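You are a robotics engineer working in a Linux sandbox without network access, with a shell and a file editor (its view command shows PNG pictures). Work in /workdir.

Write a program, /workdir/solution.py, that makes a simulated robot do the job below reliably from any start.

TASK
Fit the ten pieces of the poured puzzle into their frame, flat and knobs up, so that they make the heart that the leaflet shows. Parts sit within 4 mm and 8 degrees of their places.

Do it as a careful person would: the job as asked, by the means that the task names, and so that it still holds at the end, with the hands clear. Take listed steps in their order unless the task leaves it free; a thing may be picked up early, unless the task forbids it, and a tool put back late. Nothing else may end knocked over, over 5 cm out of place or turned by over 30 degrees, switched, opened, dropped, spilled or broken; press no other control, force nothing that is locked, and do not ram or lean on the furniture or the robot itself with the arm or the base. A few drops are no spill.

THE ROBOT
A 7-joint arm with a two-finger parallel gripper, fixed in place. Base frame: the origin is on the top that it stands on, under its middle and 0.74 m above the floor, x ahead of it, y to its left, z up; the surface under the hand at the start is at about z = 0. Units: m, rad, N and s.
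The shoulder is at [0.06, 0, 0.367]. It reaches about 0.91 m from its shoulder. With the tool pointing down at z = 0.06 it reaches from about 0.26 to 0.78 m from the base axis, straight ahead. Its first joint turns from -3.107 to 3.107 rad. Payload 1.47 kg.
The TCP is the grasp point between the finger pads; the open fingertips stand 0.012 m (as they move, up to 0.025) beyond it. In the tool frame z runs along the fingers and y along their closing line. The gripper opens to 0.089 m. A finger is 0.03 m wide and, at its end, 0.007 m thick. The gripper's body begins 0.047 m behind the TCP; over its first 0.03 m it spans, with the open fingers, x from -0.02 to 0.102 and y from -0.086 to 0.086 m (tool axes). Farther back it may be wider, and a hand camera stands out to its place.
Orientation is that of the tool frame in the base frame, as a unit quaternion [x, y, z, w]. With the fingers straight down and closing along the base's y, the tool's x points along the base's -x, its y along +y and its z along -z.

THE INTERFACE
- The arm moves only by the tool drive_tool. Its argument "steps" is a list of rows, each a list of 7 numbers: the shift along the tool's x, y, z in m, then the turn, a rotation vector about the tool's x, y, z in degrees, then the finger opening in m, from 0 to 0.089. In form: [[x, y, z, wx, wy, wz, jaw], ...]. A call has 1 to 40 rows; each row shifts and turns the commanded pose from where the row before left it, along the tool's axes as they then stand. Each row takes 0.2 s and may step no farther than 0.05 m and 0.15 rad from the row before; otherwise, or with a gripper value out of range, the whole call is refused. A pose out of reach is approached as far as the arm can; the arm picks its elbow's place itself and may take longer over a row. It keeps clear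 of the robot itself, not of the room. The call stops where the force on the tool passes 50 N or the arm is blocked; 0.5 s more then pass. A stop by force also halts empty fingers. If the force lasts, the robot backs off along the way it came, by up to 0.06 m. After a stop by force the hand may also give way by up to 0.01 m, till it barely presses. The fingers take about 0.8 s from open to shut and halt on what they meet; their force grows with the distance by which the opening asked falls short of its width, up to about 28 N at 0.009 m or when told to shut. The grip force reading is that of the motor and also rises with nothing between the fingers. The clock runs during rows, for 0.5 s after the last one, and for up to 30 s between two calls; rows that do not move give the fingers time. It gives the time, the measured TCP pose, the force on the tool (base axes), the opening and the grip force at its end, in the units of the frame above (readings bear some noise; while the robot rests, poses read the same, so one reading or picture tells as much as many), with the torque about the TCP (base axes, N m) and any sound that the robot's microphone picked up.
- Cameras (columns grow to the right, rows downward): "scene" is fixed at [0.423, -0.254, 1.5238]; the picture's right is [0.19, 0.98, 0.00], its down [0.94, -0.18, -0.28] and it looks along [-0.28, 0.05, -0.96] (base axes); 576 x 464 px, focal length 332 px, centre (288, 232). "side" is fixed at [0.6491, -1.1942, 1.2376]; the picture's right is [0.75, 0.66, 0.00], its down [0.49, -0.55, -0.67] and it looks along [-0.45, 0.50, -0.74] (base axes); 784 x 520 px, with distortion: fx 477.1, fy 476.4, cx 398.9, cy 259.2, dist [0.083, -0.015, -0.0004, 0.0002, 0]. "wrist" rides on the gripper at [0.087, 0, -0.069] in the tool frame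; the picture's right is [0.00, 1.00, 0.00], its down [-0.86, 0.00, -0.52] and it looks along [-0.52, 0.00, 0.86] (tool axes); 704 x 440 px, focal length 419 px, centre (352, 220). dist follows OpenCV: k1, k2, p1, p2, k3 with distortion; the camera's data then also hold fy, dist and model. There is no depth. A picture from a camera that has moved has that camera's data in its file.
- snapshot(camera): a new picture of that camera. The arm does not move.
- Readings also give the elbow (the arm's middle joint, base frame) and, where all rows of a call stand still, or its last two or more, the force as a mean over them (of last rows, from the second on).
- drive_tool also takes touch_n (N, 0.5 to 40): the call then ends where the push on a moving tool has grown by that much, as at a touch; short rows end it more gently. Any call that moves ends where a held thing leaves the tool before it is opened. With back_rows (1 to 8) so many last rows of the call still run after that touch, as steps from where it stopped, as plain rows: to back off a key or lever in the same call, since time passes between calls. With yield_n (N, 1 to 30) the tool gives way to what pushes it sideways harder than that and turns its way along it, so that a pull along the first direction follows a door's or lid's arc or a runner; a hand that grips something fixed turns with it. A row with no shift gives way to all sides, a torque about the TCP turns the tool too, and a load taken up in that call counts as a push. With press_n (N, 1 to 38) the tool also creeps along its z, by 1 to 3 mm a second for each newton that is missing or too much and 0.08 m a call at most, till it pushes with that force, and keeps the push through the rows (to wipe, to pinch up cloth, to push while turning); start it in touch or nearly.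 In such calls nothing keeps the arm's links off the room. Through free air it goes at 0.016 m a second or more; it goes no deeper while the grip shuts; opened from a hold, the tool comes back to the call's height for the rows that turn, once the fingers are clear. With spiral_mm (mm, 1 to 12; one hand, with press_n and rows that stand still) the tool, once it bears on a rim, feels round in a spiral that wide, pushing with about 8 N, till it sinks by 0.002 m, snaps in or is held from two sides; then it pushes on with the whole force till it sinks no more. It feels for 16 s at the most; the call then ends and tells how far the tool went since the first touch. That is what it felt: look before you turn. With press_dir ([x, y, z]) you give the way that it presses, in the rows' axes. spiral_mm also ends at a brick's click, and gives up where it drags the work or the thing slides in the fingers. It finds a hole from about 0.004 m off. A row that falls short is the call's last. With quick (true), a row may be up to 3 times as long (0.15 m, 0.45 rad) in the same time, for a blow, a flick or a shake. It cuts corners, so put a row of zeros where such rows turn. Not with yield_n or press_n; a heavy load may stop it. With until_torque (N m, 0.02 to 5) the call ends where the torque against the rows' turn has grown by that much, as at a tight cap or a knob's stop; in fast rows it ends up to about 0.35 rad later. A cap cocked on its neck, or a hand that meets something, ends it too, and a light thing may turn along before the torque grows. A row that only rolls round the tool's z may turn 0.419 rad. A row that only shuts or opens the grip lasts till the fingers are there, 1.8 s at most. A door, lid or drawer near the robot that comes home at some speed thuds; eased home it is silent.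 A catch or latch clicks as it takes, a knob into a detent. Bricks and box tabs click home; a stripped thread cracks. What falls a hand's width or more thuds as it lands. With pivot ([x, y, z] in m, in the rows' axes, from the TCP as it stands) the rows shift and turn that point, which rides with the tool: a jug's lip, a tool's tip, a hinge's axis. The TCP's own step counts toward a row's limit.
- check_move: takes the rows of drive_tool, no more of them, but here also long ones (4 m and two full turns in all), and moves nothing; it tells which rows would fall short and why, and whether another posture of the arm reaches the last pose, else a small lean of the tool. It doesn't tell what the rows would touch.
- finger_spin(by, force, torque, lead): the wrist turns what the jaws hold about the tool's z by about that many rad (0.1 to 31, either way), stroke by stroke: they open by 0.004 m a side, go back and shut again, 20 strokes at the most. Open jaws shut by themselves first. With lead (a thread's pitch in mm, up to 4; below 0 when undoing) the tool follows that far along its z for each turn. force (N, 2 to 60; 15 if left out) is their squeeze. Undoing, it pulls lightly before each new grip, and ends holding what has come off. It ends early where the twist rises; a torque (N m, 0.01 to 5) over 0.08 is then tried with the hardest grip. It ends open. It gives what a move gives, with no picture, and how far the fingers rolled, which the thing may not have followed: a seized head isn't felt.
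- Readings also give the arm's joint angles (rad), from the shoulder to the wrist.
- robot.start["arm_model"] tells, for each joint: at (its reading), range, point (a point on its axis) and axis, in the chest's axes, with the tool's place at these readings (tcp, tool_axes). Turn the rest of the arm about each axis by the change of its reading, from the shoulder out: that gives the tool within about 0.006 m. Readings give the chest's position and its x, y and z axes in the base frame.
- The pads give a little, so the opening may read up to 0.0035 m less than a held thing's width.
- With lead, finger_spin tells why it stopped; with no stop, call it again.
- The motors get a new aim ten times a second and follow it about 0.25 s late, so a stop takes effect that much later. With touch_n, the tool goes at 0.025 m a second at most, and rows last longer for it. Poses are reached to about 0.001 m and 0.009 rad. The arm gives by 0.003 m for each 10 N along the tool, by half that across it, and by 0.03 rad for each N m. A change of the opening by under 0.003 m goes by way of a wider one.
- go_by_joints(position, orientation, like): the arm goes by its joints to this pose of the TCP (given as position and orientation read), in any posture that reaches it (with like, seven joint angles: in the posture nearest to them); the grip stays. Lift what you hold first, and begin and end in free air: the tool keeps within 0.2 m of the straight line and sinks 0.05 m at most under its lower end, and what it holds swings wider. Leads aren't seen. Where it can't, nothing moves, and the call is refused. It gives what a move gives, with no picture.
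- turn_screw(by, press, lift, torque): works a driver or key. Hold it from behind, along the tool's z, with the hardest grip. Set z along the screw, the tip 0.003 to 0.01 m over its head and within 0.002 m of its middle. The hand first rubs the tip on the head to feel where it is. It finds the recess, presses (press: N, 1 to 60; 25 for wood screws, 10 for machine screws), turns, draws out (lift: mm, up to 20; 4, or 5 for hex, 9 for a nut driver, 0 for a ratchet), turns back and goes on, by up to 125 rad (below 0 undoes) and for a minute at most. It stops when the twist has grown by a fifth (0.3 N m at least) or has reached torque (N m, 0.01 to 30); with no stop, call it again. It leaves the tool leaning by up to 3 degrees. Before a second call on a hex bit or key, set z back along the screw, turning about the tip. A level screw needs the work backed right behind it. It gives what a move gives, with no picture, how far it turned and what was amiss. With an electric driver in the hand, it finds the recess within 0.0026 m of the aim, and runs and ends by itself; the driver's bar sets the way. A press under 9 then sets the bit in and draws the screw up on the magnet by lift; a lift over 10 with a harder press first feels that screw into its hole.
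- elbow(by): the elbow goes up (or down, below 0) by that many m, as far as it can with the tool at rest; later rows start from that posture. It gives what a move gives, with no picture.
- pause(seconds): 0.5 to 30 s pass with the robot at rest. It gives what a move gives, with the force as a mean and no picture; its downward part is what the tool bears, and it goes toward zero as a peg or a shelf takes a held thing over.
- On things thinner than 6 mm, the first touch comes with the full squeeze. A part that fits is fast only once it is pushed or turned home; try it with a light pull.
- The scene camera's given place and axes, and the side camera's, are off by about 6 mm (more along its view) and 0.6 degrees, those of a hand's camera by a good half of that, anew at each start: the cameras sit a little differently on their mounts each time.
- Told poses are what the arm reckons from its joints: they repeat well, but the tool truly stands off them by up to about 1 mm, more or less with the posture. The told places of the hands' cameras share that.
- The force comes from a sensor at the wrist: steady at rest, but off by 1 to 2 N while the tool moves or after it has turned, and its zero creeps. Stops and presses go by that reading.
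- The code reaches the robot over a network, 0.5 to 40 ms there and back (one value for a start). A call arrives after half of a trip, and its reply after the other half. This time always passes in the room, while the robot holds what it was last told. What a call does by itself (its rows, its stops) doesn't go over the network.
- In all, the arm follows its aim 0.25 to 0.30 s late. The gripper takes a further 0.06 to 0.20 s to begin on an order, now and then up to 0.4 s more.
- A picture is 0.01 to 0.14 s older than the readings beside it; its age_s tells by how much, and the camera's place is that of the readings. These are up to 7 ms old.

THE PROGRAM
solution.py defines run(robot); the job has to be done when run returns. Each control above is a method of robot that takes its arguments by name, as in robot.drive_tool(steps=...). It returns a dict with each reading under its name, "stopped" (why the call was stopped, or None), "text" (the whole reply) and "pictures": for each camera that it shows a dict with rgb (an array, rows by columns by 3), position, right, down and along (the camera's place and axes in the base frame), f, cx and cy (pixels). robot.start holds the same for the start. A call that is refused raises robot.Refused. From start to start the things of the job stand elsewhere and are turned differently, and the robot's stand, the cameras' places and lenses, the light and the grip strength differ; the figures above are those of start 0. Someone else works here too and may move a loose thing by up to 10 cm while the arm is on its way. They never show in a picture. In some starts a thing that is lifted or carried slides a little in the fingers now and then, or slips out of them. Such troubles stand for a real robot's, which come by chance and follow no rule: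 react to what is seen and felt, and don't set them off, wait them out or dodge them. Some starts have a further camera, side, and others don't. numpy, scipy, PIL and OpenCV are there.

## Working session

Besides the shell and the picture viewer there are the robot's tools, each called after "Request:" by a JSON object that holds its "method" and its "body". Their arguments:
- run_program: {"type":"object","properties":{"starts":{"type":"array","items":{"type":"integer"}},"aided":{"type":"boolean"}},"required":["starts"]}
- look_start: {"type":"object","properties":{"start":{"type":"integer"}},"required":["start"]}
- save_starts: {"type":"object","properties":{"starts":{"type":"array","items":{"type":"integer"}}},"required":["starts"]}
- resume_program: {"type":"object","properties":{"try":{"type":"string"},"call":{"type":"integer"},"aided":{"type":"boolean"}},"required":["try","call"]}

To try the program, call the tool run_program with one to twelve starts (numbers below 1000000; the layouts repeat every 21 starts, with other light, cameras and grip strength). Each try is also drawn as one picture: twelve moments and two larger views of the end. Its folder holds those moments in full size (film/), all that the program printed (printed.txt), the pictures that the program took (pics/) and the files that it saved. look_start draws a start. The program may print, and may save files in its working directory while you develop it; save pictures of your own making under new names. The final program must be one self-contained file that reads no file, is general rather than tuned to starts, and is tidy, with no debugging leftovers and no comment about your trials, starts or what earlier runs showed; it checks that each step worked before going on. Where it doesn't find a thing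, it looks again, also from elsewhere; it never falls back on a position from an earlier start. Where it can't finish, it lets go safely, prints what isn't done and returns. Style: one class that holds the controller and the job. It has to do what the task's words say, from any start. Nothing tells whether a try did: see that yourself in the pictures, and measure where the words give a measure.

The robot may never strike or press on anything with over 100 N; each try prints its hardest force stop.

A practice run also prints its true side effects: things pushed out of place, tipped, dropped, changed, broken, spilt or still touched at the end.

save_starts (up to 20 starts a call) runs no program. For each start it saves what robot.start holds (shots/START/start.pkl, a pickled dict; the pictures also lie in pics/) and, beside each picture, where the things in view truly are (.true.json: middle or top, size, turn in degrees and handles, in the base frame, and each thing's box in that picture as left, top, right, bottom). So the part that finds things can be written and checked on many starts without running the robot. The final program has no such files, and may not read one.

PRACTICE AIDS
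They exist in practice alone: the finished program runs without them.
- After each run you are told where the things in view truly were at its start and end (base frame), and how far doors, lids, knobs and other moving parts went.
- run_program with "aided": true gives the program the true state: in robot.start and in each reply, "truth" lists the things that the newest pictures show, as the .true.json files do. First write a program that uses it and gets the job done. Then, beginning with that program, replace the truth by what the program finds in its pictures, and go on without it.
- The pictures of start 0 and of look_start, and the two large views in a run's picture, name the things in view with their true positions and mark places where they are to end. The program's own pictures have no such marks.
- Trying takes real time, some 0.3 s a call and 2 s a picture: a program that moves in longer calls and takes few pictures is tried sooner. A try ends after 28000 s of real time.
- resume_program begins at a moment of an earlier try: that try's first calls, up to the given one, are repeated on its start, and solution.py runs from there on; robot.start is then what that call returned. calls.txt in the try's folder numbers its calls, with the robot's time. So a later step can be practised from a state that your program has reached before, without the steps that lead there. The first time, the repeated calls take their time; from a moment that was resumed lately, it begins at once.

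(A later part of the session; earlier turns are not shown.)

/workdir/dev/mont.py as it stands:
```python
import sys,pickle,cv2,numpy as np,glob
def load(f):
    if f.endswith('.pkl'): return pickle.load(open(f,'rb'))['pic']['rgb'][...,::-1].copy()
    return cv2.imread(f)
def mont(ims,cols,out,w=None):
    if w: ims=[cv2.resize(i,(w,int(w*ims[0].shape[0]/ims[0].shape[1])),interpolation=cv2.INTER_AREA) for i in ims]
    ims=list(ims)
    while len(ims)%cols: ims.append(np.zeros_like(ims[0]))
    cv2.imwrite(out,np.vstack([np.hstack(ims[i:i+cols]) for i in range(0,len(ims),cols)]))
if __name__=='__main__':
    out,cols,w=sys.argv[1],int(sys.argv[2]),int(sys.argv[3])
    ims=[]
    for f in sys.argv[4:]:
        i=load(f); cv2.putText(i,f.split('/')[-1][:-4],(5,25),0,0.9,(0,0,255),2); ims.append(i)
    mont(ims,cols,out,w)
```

View /workdir/v/a.png

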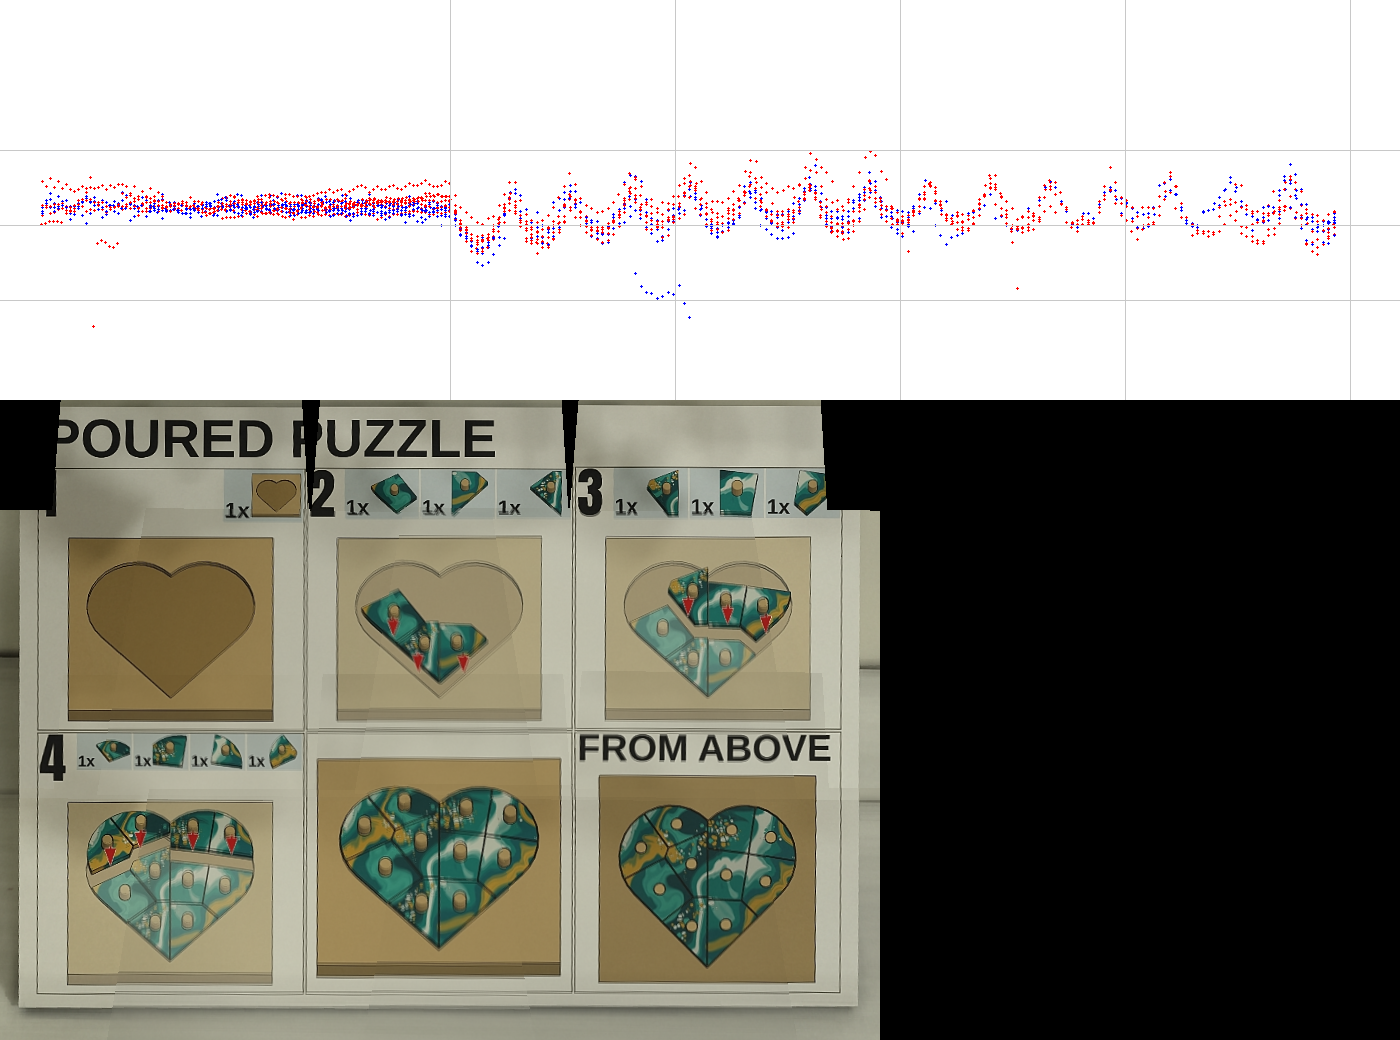

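```bash
cd /workdir; mkdir -p src; cat > src/a_head.py <<'E'
"""Fit the ten pieces of the poured puzzle into their heart-shaped frame.

The hand camera surveys the table, is calibrated on the frame and tells the
pieces apart by their outlines. It then remembers each piece's marbling and
follows that on the table, in the fingers and in the frame. The pieces go in
by their knobs, in the order of the leaflet's steps.

Lengths are in metres and poses are 4 x 4 matrices in the base frame.
"""
from itertools import product
from types import SimpleNamespace

import cv2
import numpy as np
from scipy.ndimage import gaussian_filter1d
from scipy.optimize import least_squares, minimize
from scipy.spatial.transform import Rotation

MM = 1e-3
DEG = np.pi / 180

# The puzzle, in the frame's axes: the origin in its middle, the heart's tip toward -y.
FRAME_HALF = np.array([110, 105]) * MM
FRAME_TOP = 26 * MM
RECESS_DEPTH = 6 * MM
HEART_SIDE = 105 * MM       # the heart is a square with a half disc on two of its sides
HEART_TIP = -88.85 * MM
LOBE_FACETS = 15
RECESS_PLAY = 0.78 * MM     # the recess is this much wider than the heart
KERF = 0.45 * MM            # a piece is this much smaller than its cell
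THICKNESS = 8 * MM
KNOB_HEIGHT = 16 * MM
KNOB_RADIUS = 6 * MM
CUT_ENDS_MM = {
    "A": (-63.95, 65.93), "B": (-39.76, 32.03), "C": (-44.61, 21.21), "D": (-83.63, 0.78),
    "E": (0, 49.06), "F": (-15.59, -18.65), "G": (0, -17.07), "H": (-45.18, -42.33),
    "I": (0, 31.38), "J": (47.9, 72.98), "K": (41.48, 26.42), "L": (88.85, 18.82),
    "M": (0, -19.66), "N": (34.49, -21.0), "O": (51.31, -37.21), "T": (0, -88.85), "U": (0, 59.64),
}
# The leaflet's steps. Each piece lies to the left of its chain of cuts.
STEPS = (
    {"left tip": "TGFH", "right tip": "ONMT", "left flank": "HFCD"},
    {"right flank": "LKNO", "right middle": "IMNKI", "left middle": "FGEBCF"},
    {"left outer lobe": "DCBA", "right outer lobe": "JKL", "left inner lobe": "ABEU", "right inner lobe": "UIKJ"},
)

# The leaflet's board, in its own axes: across, and up from where it meets the table.
LEAFLET_SIZE = np.array([420, 305]) * MM
LEAFLET_SLOPE = 60 * DEG

# The robot.
SHOULDER = np.array([0.06, 0.0])
STAND_BOXES = (((-0.14, -0.12, 0.07), (0.14, 0.22, 0.10)),      # plate
               ((-0.115, -0.115, 0.0), (0.115, 0.115, 0.07)),   # foot
               ((0.005, -0.055, 0.10), (0.115, 0.055, 0.42)),   # column
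               ((-0.135, 0.145, 0.10), (-0.065, 0.215, 1.0)))   # camera pole
CAMERA_PLACE = (0.0868, 0.0, -0.069)
CAMERA_PITCH = 31.14 * DEG
JAW_WIDE, JAW_READY, JAW_RELEASE, JAW_SHUT = 0.089, 0.028, 0.019, 0.0
FINGER_TIP = 25 * MM
FINGER_HALF_WIDTH = 15 * MM
CARRY_HEIGHT = 0.062        # of a carried piece's face: it passes over the knobs in the frame


def pose(shift=(0, 0, 0), turn=(0, 0, 0)):
    matrix = np.eye(4)
    matrix[:3, :3] = cv2.Rodrigues(np.array(turn, float))[0]
    matrix[:3, 3] = shift
    return matrix


def flat(x, y, z, yaw):
    return pose((x, y, z), (0, 0, yaw))


def hand_pose(point, yaw, lean=0.0):
    """Fingers down, the camera's side toward yaw, the fingertips swung toward that side by lean."""
    return flat(*point, yaw) @ np.diag([1.0, -1, -1, 1]) @ pose(turn=(0, lean, 0))


def raised(matrix, by):
    return pose((0, 0, by)) @ matrix


def inverse(matrix):
    return np.linalg.inv(matrix)


def apply(matrix, points):
    return np.asarray(points) @ matrix[:3, :3].T + matrix[:3, 3]


def difference(first, second):
    """The shift and the rotation vector that lead from one pose to another, in the first one's axes."""
    step = inverse(first) @ second
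    return np.r_[step[:3, 3], Rotation.from_matrix(step[:3, :3]).as_rotvec()]


def yaw_of(matrix):
    return np.arctan2(matrix[1, 0], matrix[0, 0])


def tilt_of(matrix):
    return np.arccos(np.clip(matrix[2, 2], -1, 1))


def wrapped(angle):
    return (angle + np.pi) % (2 * np.pi) - np.pi


def bearing_of(point):
    return np.arctan2(point[1] - SHOULDER[1], point[0] - SHOULDER[0])


def reach_of(point):
    return np.linalg.norm(point[:2] - SHOULDER)


def at_height(points, z):
    points = np.asarray(points, float)
    return np.concatenate([points, np.broadcast_to(z, points.shape[:-1])[..., None]], axis=-1)


CAMERA_MOUNT = pose(CAMERA_PLACE, (0, -CAMERA_PITCH, 0)) @ pose(turn=(0, 0, np.pi / 2))


E
cat > src/b_motion.py <<'E'
class PuzzleFitter:
    """The arm's controller, its eye and the job."""

    def __init__(self, robot):
        self.robot = robot
        self.reading = robot.start
        self.aim = self.told_pose()
        self.jaw = JAW_WIDE
        model = robot.start["arm_model"]
        chest = np.array(robot.start["chest position"])
        axes = np.array(model["axis"])
        self.arm = SimpleNamespace(
            angles=np.array(model["at"]), limits=np.array(model["range"]).T,
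            points=np.array(model["point"]) + chest, axes=axes / np.linalg.norm(axes, axis=1)[:, None],
            tool=pose(np.array(model["tcp"]) + chest, Rotation.from_matrix(np.array(model["tool_axes"]).T).as_rotvec()))
        self.mount_error = np.eye(4)
        self.camera_offsets = []
        self.balance = np.ones(3, np.float32)
        self.frame = None
        self.leaflet = None
        self.held = None
        self.pieces = []

    # ------------------------------------------------------------------ the arm's reach

    def joint_chain(self, angles):
        """The tool's pose and each joint's point and axis at these joint angles."""
        moved, points, axes = np.eye(4), [], []
        for point, axis, angle in zip(self.arm.points, self.arm.axes, angles - self.arm.angles):
            points.append(apply(moved, point))
            axes.append(moved[:3, :3] @ axis)
            turn = pose(turn=axis * angle)
            turn[:3, 3] = point - turn[:3, :3] @ point
            moved = moved @ turn
        return moved @ self.arm.tool, np.array(points), np.array(axes)

    def posture(self, target):
        """Joint angles, elbow up, that reach the pose with room to spare; None if there are none."""
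        bearing = bearing_of(target[:3, 3])
        angles = np.array([bearing, 0.4, 0, 2.2, 0, 0.6, wrapped(bearing - yaw_of(target))])
        spare = np.array([0.1, 0.1, 0.1, 0.02, 0.1, 0.1, 0.25])
        ease = np.array([1, 1, 0.2, 1, 0.5, 1, 1])
        for _ in range(40):
            tool, points, axes = self.joint_chain(angles)
            turn = cv2.Rodrigues(target[:3, :3] @ tool[:3, :3].T)[0].ravel()
            error = np.r_[target[:3, 3] - tool[:3, 3], 0.3 * turn]
            if np.linalg.norm(error) < 1e-4:
                stretched = np.linalg.norm(points[4] - points[0]) > 0.640
                return None if stretched or abs(angles[4]) > 1.7 else angles
            jacobian = np.vstack([np.cross(axes, tool[:3, 3] - points).T, 0.3 * axes.T]) * ease
            step = ease * (jacobian.T @ np.linalg.solve(jacobian @ jacobian.T + 2e-5 * np.eye(6), error))
            angles = np.clip(angles + step / max(1, np.abs(step).max() / 0.35),
                             self.arm.limits[0] + spare, self.arm.limits[1] - spare)
        return None

    def obstacles(self):
        """Boxes that the hand keeps off, each as its axes, its lowest corner and its highest corner."""
        boxes = [(np.eye(4), *corners) for corners in STAND_BOXES]
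        boxes.append((np.eye(4), (-2, -2, -1), (2, 2, 0)))
        if self.frame is not None:
            boxes.append((self.frame, (*-FRAME_HALF, -FRAME_TOP), (*FRAME_HALF, 0)))
        for piece in self.pieces:
            if piece.pose is not None and piece is not self.held:
                boxes.append((piece.pose, (-0.005, -0.005, 0), (0.005, 0.005, KNOB_HEIGHT)))
        return boxes + self.tall_obstacles()

    def tall_obstacles(self):
        """The leaflet's board, its stand and the wall behind them, with a margin."""
        if self.leaflet is None:
            return []
        half, length = LEAFLET_SIZE[0] / 2 + 0.01, LEAFLET_SIZE[1] + 0.01
        return [(self.leaflet @ pose(turn=(LEAFLET_SLOPE, 0, 0)), (-half, 0, -0.2), (half, length, 0.008)),
                (self.leaflet, (-2, 0.19, 0), (2, 1, 2))]

    @staticmethod
    def distances(points, boxes):
        """Each point's distance from the nearest of the boxes."""
        nearest = np.full(len(points), np.inf)
        for axes, low, high in boxes:
            local = (points - axes[:3, 3]) @ axes[:3, :3]
            nearest = np.minimum(nearest, np.linalg.norm(local - np.clip(local, low, high), axis=1))
        return nearest

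    def hand_room(self, target, jaw):
        """The free space around the fingers and around the rest of the hand, both taken as spheres."""
        fingers = [(x, side * (jaw / 2 + 0.0035), z, 0.004)
                   for x, side, z in product((-0.0115, 0, 0.0115), (-1, 1), (FINGER_TIP - 0.004, 0.012, 0.003))]
        body = [(0, side * y, z, radius) for side in (-1, 1) for y, z, radius in (
            (jaw / 2 + 0.016, -0.022, 0.02), (jaw * 0.3 + 0.038, -0.06, 0.022), (0.025, -0.118, 0.045))]
        body += [(0, 0, -0.062, 0.022), (0, 0, -0.18, 0.045), (0, 0, -0.245, 0.055),
                 (0.098, 0, -0.085, 0.036), (0.06, 0, -0.11, 0.025)]
        spheres = np.array(fingers + body)
        room = self.distances(apply(target, spheres[:, :3]), self.obstacles()) - spheres[:, 3]
        return room[:len(fingers)].min(), room[len(fingers):].min()

    def feasible(self, target, jaw):
        if min(self.hand_room(target, jaw)) <= 0:
            return False
        angles = self.posture(target)
        if angles is None:
            return False
        points = self.joint_chain(angles)[1]
        return self.distances(np.linspace(points[3], points[4], 5), self.tall_obstacles()).min() > 0.065

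    @staticmethod
    def to_station(target):
        """A pose as bearing, reach and height from the shoulder, and yaw, pitch and roll against that bearing."""
        bearing = bearing_of(target[:3, 3])
        turn = (flat(0, 0, 0, -bearing) @ target @ np.diag([1.0, -1, -1, 1]))[:3, :3]
        return np.r_[bearing, reach_of(target[:3, 3]), target[2, 3], Rotation.from_matrix(turn).as_euler("ZYX")]

    @staticmethod
    def from_station(station):
        bearing, reach, height = station[:3]
        turn = Rotation.from_euler("ZYX", station[3:]).as_rotvec()
        return flat(*SHOULDER, 0, bearing) @ pose((reach, 0, height), turn) @ np.diag([1.0, -1, -1, 1])

    def leg(self, first, last, jaw):
        """The poses of a swing between two stations, or None where it is not free."""
        change = last - first
        length = np.linalg.norm([change[0] * max(first[1], last[1]), *change[1:3]])
        count = int(max(length / 0.03, np.linalg.norm(change[3:]) / 0.13)) + 1
        poses = [self.from_station(station) for station in np.linspace(first, last, count + 1)[1:]]
        if all(min(self.hand_room(one, jaw)) > 0 for one in poses) and \
                all(self.feasible(one, jaw) for one in poses[::-2]):
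            return poses
        return None

    def route(self, start, target, jaw):
        """A free way between two poses: direct if possible, else by the shortest detour found."""
        first, last = self.to_station(start), self.to_station(target)
        detours = [[]]
        for rise, reach in product((0, 0.06, 0.14, 0.26), (None, 0.28, 0.36, 0.46)):
            over = np.array([first, last])
            over[:, 2] = np.maximum(over[:, 2], min(first[2], last[2]) + rise)
            if reach:
                over[:, 1] = reach
            detours += [[over[0]], [over[1]], [over.mean(axis=0)], list(over)]
            if reach:
                middle = over.mean(axis=0)
                detours.append([np.r_[middle[:3], first[3:]], np.r_[middle[:3], last[3:]]])
        weights = np.array([0.4, 1, 1.5, 0.05, 0.05, 0.05])
        ways = sorted((np.array([first, *detour, last]) for detour in detours),
                      key=lambda way: np.linalg.norm(np.diff(way, axis=0) * weights, axis=1).sum() + 0.01 * len(way))
        for way in ways:
            poses = []
            for here, there in zip(way, way[1:]):
                leg = self.leg(here, there, jaw)
                if leg is None:
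                    break
                poses += leg
            else:
                return poses
        return None

    # ------------------------------------------------------------------ moving

    def told_pose(self):
        return pose(self.reading["position"], Rotation.from_quat(self.reading["orientation"]).as_rotvec())

    def drive(self, *targets, stride=0.04, rest=0, **options):
        """Go through the poses in straight lines, then stand for some rows. True if the tool got there."""
        waypoints, previous = [], self.aim
        for target in targets:
            step = difference(previous, target)
            count = int(max(np.linalg.norm(step[:3]) / stride, np.linalg.norm(step[3:]) / 0.145)) + 1
            waypoints += [previous @ pose(step[:3] * part, step[3:] * part) for part in np.arange(1, count + 1) / count]
            previous = target
        waypoints += [previous] * rest
        for first in range(0, len(waypoints), 40):
            chunk = waypoints[first:first + 40]
            steps = [difference(here, there) for here, there in zip([self.aim] + chunk, chunk)]
            rows = [np.r_[step[:3], step[3:] / DEG, self.jaw].tolist() for step in steps]
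            self.reading = self.robot.drive_tool(steps=rows, **options)
            error = difference(chunk[-1], self.told_pose())
            if self.reading["stopped"] or np.linalg.norm(error[:3]) > 0.006 or np.linalg.norm(error[3:]) > 0.05:
                self.aim = self.aim_after_stop([self.aim] + chunk)
                return False
            self.aim = chunk[-1]
        return True

    def aim_after_stop(self, waypoints):
        """The commanded pose after a stop: on the commanded way, as far along as the tool got."""
        told, weights = self.told_pose(), np.array([1, 1, 1, 0.1, 0.1, 0.1])
        best, least = told, 0.004
        for here, there in zip(waypoints, waypoints[1:]):
            step, got = difference(here, there), difference(here, told)
            part = np.clip((got * weights) @ (step * weights) / (np.sum((step * weights) ** 2) + 1e-12), 0, 1)
            miss = np.linalg.norm((got - part * step) * weights)
            if miss < least:
                best, least = here @ pose(step[:3] * part, step[3:] * part), miss
        return best

    def set_jaw(self, opening):
        self.jaw = opening
        self.drive(rest=2)

    def straighten_elbow(self, target):
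        """Take the pose by the joints, with the elbow up; this also makes the commanded pose known again."""
        angles = self.posture(target)
        if angles is None:
            return False
        try:
            self.reading = self.robot.go_by_joints(
                position=target[:3, 3].tolist(), orientation=Rotation.from_matrix(target[:3, :3]).as_quat().tolist(),
                like=angles.tolist())
        except self.robot.Refused:
            return False
        self.aim = self.told_pose() if self.reading["stopped"] else target
        return not self.reading["stopped"]

    def travel(self, target, jaw):
        """Take the empty hand to a pose in free air."""
        way = self.route(self.aim, target, max(jaw, self.jaw))
        if way is None:
            return False
        self.jaw = jaw
        if not self.drive(*way, rest=2):
            return False
        if np.abs(self.posture(target) - self.reading["joint angles"]).max() > 0.2:
            self.straighten_elbow(target)
        return True

    def rise_from_start(self):
        """Up above everything on the table, in toward the robot, and round with the camera outward."""
        self.drive(raised(self.aim, max(0.0, 0.36 - self.aim[2, 3])))
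        station = self.to_station(self.aim)
        station[1] = 0.34
        self.drive(self.from_station(station))
        return self.straighten_elbow(self.from_station([station[0], 0.33, 0.36, 0, 0, 0]))

E
cat > dev/probe1.py <<'E'
import pickle
def run(robot):
    s=PuzzleFitter(robot);n=[0]
    def snap(name):
        x=robot.snapshot(camera='wrist'); d={k:v for k,v in s.reading.items() if k!='pictures'}; d['pic']=dict(x['pictures']['wrist']);d['truth']=x['truth'];d['aim']=s.aim
        pickle.dump(d,open(f'{n[0]:03d}_{name}.pkl','wb')); n[0]+=1
        for t in x['truth']:
            a=np.radians(t['yaw'])
            if t['name']=='puzzle leaflet': s.leaflet=flat(*t['centre'][:2],0,a)@pose((0,-.1005,0))
            if t['name']=='puzzle frame': s.frame=flat(*t['centre'][:2],.026,a)
        return x['truth']
    log=open('log.txt','w')
    def P(*a): print(*a,file=log,flush=True)
    P('rise',s.rise_from_start(),s.reading['joint angles'])
    bs=[-100,-55,-10,35,80]
    if bearing_of(s.aim[:3,3])>0: bs=bs[::-1]
    for le,bb in ((50,bs),(18,bs[::-1])):
        for b in bb:
            ok=s.travel(s.from_station([b*DEG,.33,.36,0,-le*DEG,0]),JAW_WIDE);P(ok,s.reading['joint angles']);T=snap('s')
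    def look(pt,cands,jaw):
        for yaw,lean,off,d in cands:
            H=hand_pose((0,0,0),bearing_of(pt)+yaw*DEG,lean*DEG);C=H@CAMERA_MOUNT
            H[:3,3]=pt-apply(C,[0,-d*np.sin(off*DEG),d*np.cos(off*DEG)])
            if H[2,3]>.095 and s.feasible(H,jaw):
                ok=s.travel(H,jaw);P(yaw,lean,off,d,ok,s.reading['stopped'],s.reading['joint angles'])
                if ok: return True
        P('none')
    for y in (-130,-45,45,130):
        if look(s.frame[:3,3],[(y+e,l,8,d) for e in(0,20,-20) for d in (.27,.32) for l in(0,15,-15)],JAW_WIDE): T=snap('frame')
    for i in range(10):
        t=[t for t in T if t['name']=='puzzle piece'][i]
        if look(np.array(t['centre']),[(y,l,10,d) for l in(10,20,30,0,-10,40,-20) for d in(.18,.22) for y in (0,30,-30,60,-60,90,-90)],JAW_WIDE): T=snap(f'p{i}')
E
cat src/a_head.py src/b_motion.py dev/probe1.py > solution.py; python3 -c "
from solution import *
print(CAMERA_MOUNT.round(4)); print(PuzzleFitter.to_station(hand_pose((.4,.1,.2),.5,.3)))"
```

```text
[[ 0.     -0.8559 -0.5171  0.0868]
 [ 1.      0.      0.      0.    ]
 [ 0.     -0.5171  0.8559 -0.069 ]
 [ 0.      0.      0.      1.    ]]
[ 2.86051442e-01  3.54400903e-01  2.00000000e-01  2.13948558e-01
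 -3.00000000e-01 -2.77555756e-17]
```

Request:
{"method": "run_program", "body": {"starts": [11,14,5], "aided": true}}

```text
start 11: the program ran to its end; ended at 115 s after 61 calls; force stops 0; side effects: none; picture: runs/008_start11/film.png
truly, at the start (base frame, m): puzzle frame middle [0.303, -0.275, 0.013], turned -90.0 degrees; puzzle piece middle [0.039, -0.543, 0.012], turned -99.0 degrees; puzzle piece middle [0.176, -0.455, 0.012], turned -21.0 degrees; puzzle piece middle [0.051, -0.176, 0.012], turned 17.0 degrees; puzzle piece middle [0.304, 0.073, 0.012], turned 172.0 degrees; puzzle piece middle [0.327, -0.056, 0.012], turned -61.0 degrees; puzzle piece middle [0.52, 0.018, 0.012], turned 48.0 degrees; puzzle piece middle [0.345, -0.443, 0.012], turned -103.0 degrees; puzzle piece middle [0.054, -0.304, 0.012], turned -61.0 degrees; puzzle piece middle [0.168, -0.019, 0.012], turned -59.0 degrees; puzzle piece middle [0.432, -0.608, 0.012], turned -94.0 degrees; puzzle leaflet middle [0.527, -0.284, 0.133], turned -88.0 degrees
truly, at the end (base frame, m): puzzle frame middle [0.303, -0.275, 0.013], turned -90.0 degrees; puzzle piece middle [0.039, -0.543, 0.012], turned -99.0 degrees; puzzle piece middle [0.176, -0.455, 0.012], turned -21.0 degrees; puzzle piece middle [0.051, -0.176, 0.012], turned 17.0 degrees; puzzle piece middle [0.304, 0.073, 0.012], turned 172.0 degrees; puzzle piece middle [0.327, -0.056, 0.012], turned -61.0 degrees; puzzle piece middle [0.52, 0.018, 0.012], turned 48.0 degrees; puzzle piece middle [0.345, -0.443, 0.012], turned -103.0 degrees; puzzle piece middle [0.054, -0.304, 0.012], turned -61.0 degrees; puzzle piece middle [0.168, -0.019, 0.012], turned -59.0 degrees; puzzle piece middle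 [0.432, -0.608, 0.012], turned -94.0 degrees; bare plywood heart middle [0.31, -0.746, 0.035], turned -82.0 degrees; board rest middle [0.315, -0.745, 0.016], turned -90.0 degrees; dabbing brush middle [0.156, -0.735, 0.028], turned -90.0 degrees; puzzle leaflet middle [0.527, -0.284, 0.133], turned -88.0 degrees; brush holder middle [0.169, -0.755, 0.02], turned -90.0 degrees

start 14: the program ran to its end; ended at 108 s after 58 calls; force stops 0; side effects: none; picture: runs/008_start14/film.png
truly, at the start (base frame, m): puzzle frame middle [0.444, -0.037, 0.013], turned -47.0 degrees; puzzle piece middle [0.766, -0.204, 0.012], turned 149.0 degrees; puzzle piece middle [0.673, -0.231, 0.012], turned 150.0 degrees; puzzle piece middle [0.324, -0.176, 0.012], turned -143.0 degrees; puzzle piece middle [0.386, 0.144, 0.012], turned 118.0 degrees; puzzle piece middle [0.31, 0.078, 0.012], turned -69.0 degrees; puzzle piece middle [0.219, 0.237, 0.012], turned 91.0 degrees; puzzle piece middle [0.598, -0.136, 0.012], turned -76.0 degrees; puzzle piece middle [0.399, -0.301, 0.012], turned 142.0 degrees; puzzle piece middle [0.185, -0.06, 0.012], turned -1.0 degrees; puzzle piece middle [0.588, -0.373, 0.012], turned 115.0 degrees; puzzle leaflet middle [0.628, 0.134, 0.133], turned -45.0 degrees
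truly, at the end (base frame, m): puzzle frame middle [0.444, -0.037, 0.013], turned -47.0 degrees; puzzle piece middle [0.766, -0.204, 0.012], turned 149.0 degrees; puzzle piece middle [0.673, -0.231, 0.012], turned 150.0 degrees; puzzle piece middle [0.324, -0.176, 0.012], turned -143.0 degrees; puzzle piece middle [0.386, 0.144, 0.012], turned 118.0 degrees; puzzle piece middle [0.31, 0.078, 0.012], turned -69.0 degrees; puzzle piece middle [0.219, 0.237, 0.012], turned 91.0 degrees; puzzle piece middle [0.598, -0.136, 0.012], turned -76.0 degrees; puzzle piece middle [0.399, -0.301, 0.012], turned 142.0 degrees; puzzle piece middle [0.185, -0.06, 0.012], turned -1.0 degrees; puzzle piece middle [0.588, -0.373, 0.012], turned 115.0 degrees; dabbing brush middle [0.701, -0.48, 0.028], turned -45.0 degrees; brush holder middle [0.724, -0.485, 0.02], turned -45.0 degrees; bare plywood heart middle [0.817, -0.379, 0.035], turned -37.0 degrees; board rest middle [0.82, -0.374, 0.016], turned -45.0 degrees; upright stir stick middle [0.783, -0.517, 0.069], turned -45.0 degrees

start 5: the program ran to its end; ended at 112 s after 60 calls; force stops 0; side effects: none; picture: runs/008_start5/film.png
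truly, at the start (base frame, m): puzzle frame middle [0.394, 0.343, 0.013], turned 3.0 degrees; puzzle piece middle [0.742, 0.402, 0.012], turned -13.0 degrees; puzzle piece middle [0.568, 0.346, 0.012], turned -147.0 degrees; puzzle piece middle [0.265, 0.142, 0.012], turned 42.0 degrees; puzzle piece middle [0.208, 0.401, 0.012], turned -80.0 degrees; puzzle piece middle [0.407, 0.165, 0.012], turned -113.0 degrees; puzzle piece middle [0.089, 0.356, 0.012], turned 135.0 degrees; puzzle piece middle [0.741, 0.142, 0.012], turned 6.0 degrees; puzzle piece middle [0.624, 0.259, 0.012], turned 98.0 degrees; puzzle piece middle [0.094, 0.492, 0.012], turned -163.0 degrees; puzzle piece middle [0.658, 0.408, 0.012], turned 86.0 degrees
truly, at the end (base frame, m): puzzle frame middle [0.394, 0.343, 0.013], turned 3.0 degrees; puzzle piece middle [0.742, 0.402, 0.012], turned -13.0 degrees; puzzle piece middle [0.568, 0.346, 0.012], turned -147.0 degrees; puzzle piece middle [0.265, 0.142, 0.012], turned 42.0 degrees; puzzle piece middle [0.208, 0.401, 0.012], turned -80.0 degrees; puzzle piece middle [0.407, 0.165, 0.012], turned -113.0 degrees; puzzle piece middle [0.089, 0.356, 0.012], turned 135.0 degrees; puzzle piece middle [0.741, 0.142, 0.012], turned 6.0 degrees; puzzle piece middle [0.624, 0.259, 0.012], turned 98.0 degrees; puzzle piece middle [0.094, 0.492, 0.012], turned -163.0 degrees; puzzle piece middle [0.658, 0.408, 0.012], turned 86.0 degrees; bare plywood heart middle [0.896, 0.36, 0.035], turned 8.0 degrees; puzzle leaflet middle [0.414, 0.583, 0.133], turned -1.0 degrees; board rest middle [0.895, 0.365, 0.016], turned 0.0 degrees; dabbing brush middle [0.885, 0.206, 0.028], turned 0.0 degrees; brush holder middle [0.905, 0.219, 0.02], turned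 0.0 degrees
```

```bash
cd /workdir; cat runs/008_start11/log.txt; grep -h "False\|none" runs/008_start{14,5}/log.txt; python3 dev/mont.py v/b.png 5 384 runs/008_start14/*.pkl
```

```text
rise True [-0.456, -0.501, -0.005, 2.416, -0.005, 1.227, 0.002]
False [-0.456, -0.501, -0.005, 2.416, -0.005, 1.227, 0.002]
False [-0.456, -0.501, -0.005, 2.416, -0.005, 1.227, 0.002]
False [-0.456, -0.501, -0.005, 2.416, -0.005, 1.227, 0.002]
False [-0.456, -0.501, -0.005, 2.416, -0.005, 1.227, 0.002]
False [-0.456, -0.501, -0.005, 2.416, -0.005, 1.227, 0.002]
True [1.368, -0.775, 0.026, 2.688, 0.024, 0.913, -0.017]
True [0.613, -0.775, -0.002, 2.69, -0.003, 0.913, 0.007]
True [-0.171, -0.773, 0.0, 2.688, -0.007, 0.913, 0.003]
True [-0.96, -0.773, 0.0, 2.686, 0.005, 0.916, -0.002]
True [-1.71, -0.77, -0.031, 2.684, -0.031, 0.916, 0.026]
-130 0 8 0.27 True None [-0.881, -0.18, -0.007, 2.625, -0.007, 0.696, 2.232]
-45 0 8 0.27 True None [-0.747, -0.096, -0.138, 2.536, -0.017, 0.698, 0.761]
45 0 8 0.27 True None [-0.763, -0.093, -0.049, 2.534, -0.009, 0.702, -0.74]
130 0 8 0.27 True None [-0.621, -0.183, -0.188, 2.625, -0.052, 0.696, -2.189]
0 10 10 0.18 True None [-1.611, 0.431, 0.0, 2.265, 0.007, 0.276, -0.009]
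0 10 10 0.18 True None [-1.381, 0.274, 0.047, 2.541, -0.061, 0.15, 0.045]
90 20 10 0.22 True None [-2.152, -0.445, -0.033, 3.089, 0.428, 0.733, -2.482]
60 10 10 0.18 True None [0.168, -0.171, 0.031, 3.061, 0.742, 0.237, -1.861]
30 10 10 0.18 True None [-0.396, -0.15, 0.337, 3.065, 1.127, 0.122, -1.494]
0 10 10 0.18 True None [0.049, 0.255, -0.007, 2.573, 0.017, 0.141, -0.017]
0 10 10 0.18 True None [-0.983, 0.394, -0.016, 2.33, 0.019, 0.243, -0.012]
0 10 10 0.18 True None [-1.566, -0.099, -0.052, 3.101, -0.066, -0.035, 0.038]
0 -20 10 0.22 True None [-0.169, -0.454, -0.01, 3.051, -0.005, 0.895, 0.0]
0 10 10 0.18 True None [-1.011, 0.862, -0.014, 1.475, 0.014, 0.634, -0.009]
False [0.415, -0.497, -0.003, 2.414, -0.003, 1.229, 0.005]
False [0.415, -0.497, -0.003, 2.414, -0.003, 1.229, 0.005]
False [0.415, -0.497, -0.003, 2.414, -0.003, 1.229, 0.005]
False [0.415, -0.497, -0.003, 2.414, -0.003, 1.229, 0.005]
False [0.415, -0.497, -0.003, 2.414, -0.003, 1.229, 0.005]
False [0.166, -0.497, 0.003, 2.412, 0.002, 1.23, -0.002]
False [0.166, -0.497, 0.003, 2.412, 0.002, 1.23, -0.002]
False [0.166, -0.497, 0.003, 2.412, 0.002, 1.23, -0.002]
False [0.166, -0.497, 0.003, 2.412, 0.002, 1.23, -0.002]
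False [0.166, -0.497, 0.003, 2.412, 0.002, 1.23, -0.002]
```

View /workdir/v/b.png

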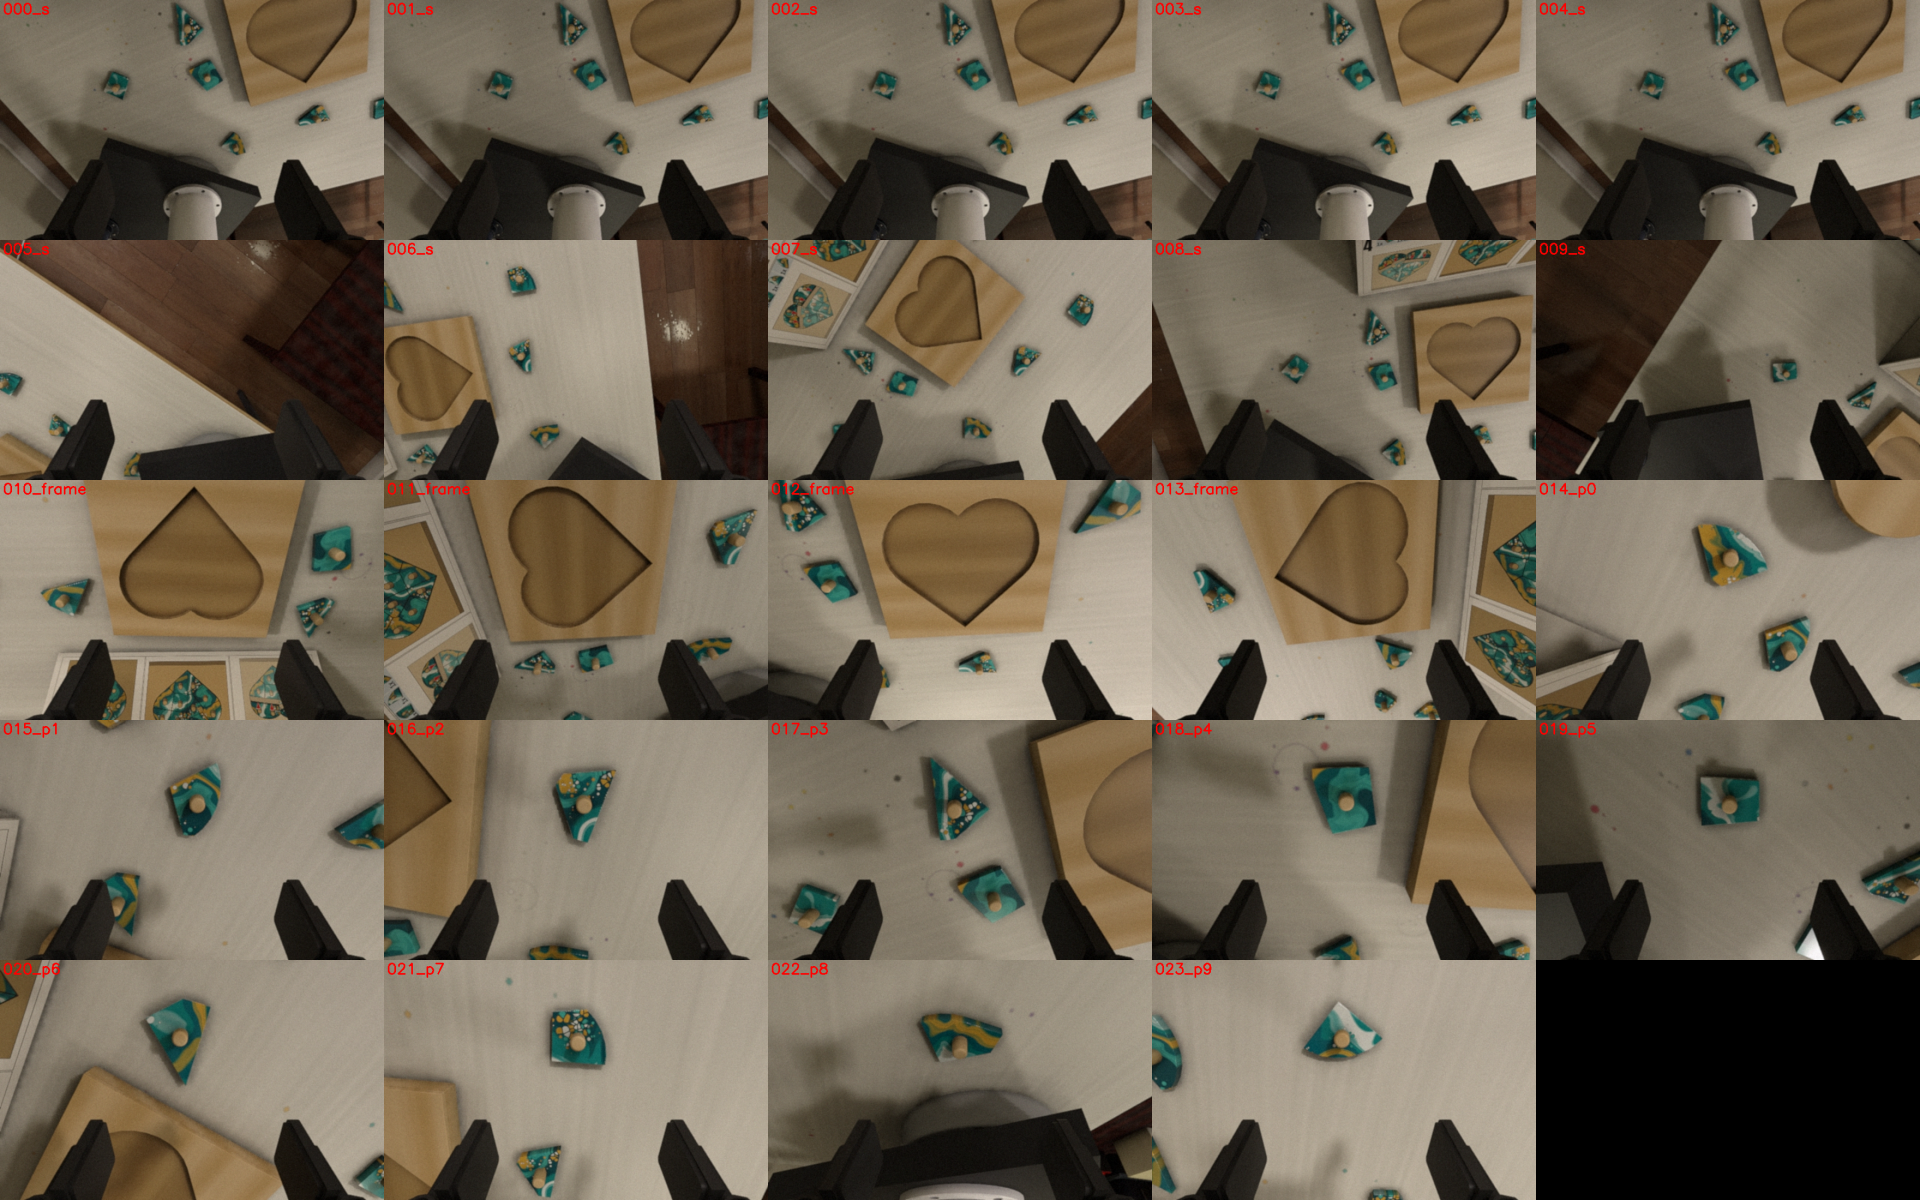

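```bash
cd /workdir; python3 - <<'E'
s=open('dev/probe1.py').read()
s=s.replace("for le,bb in ((50,bs),(18,bs[::-1])):","for le,ra,bb in ((46,.45,bs),(12,.36,[b*.87 for b in bs[::-1]])):").replace("[b*DEG,.33,.36,0,-le*DEG,0]","[b*DEG,ra,.36,0,-le*DEG,0]")
open('dev/probe1.py','w').write(s)
E
cat src/a_head.py src/b_motion.py dev/probe1.py > solution.py; python3 -c "
from solution import *
s=PuzzleFitter(SimpleNamespace(start=pickle.load(open('shots/0/start.pkl','rb'))))
print(s.posture(s.from_station([0,.45,.36,0,-46*DEG,0])),s.posture(s.from_station([0,.36,.36,0,-12*DEG,0])))"
```

```text
[ 4.46684035e-06 -4.65326163e-01 -1.96917996e-05  2.78193470e+00
  2.16641324e-04  2.21640973e-02 -2.09927639e-04] [-8.88019340e-05 -5.63602589e-01  1.13997777e-05  2.51998772e+00
  8.48386507e-05  9.75797299e-01 -1.42813448e-04]
```

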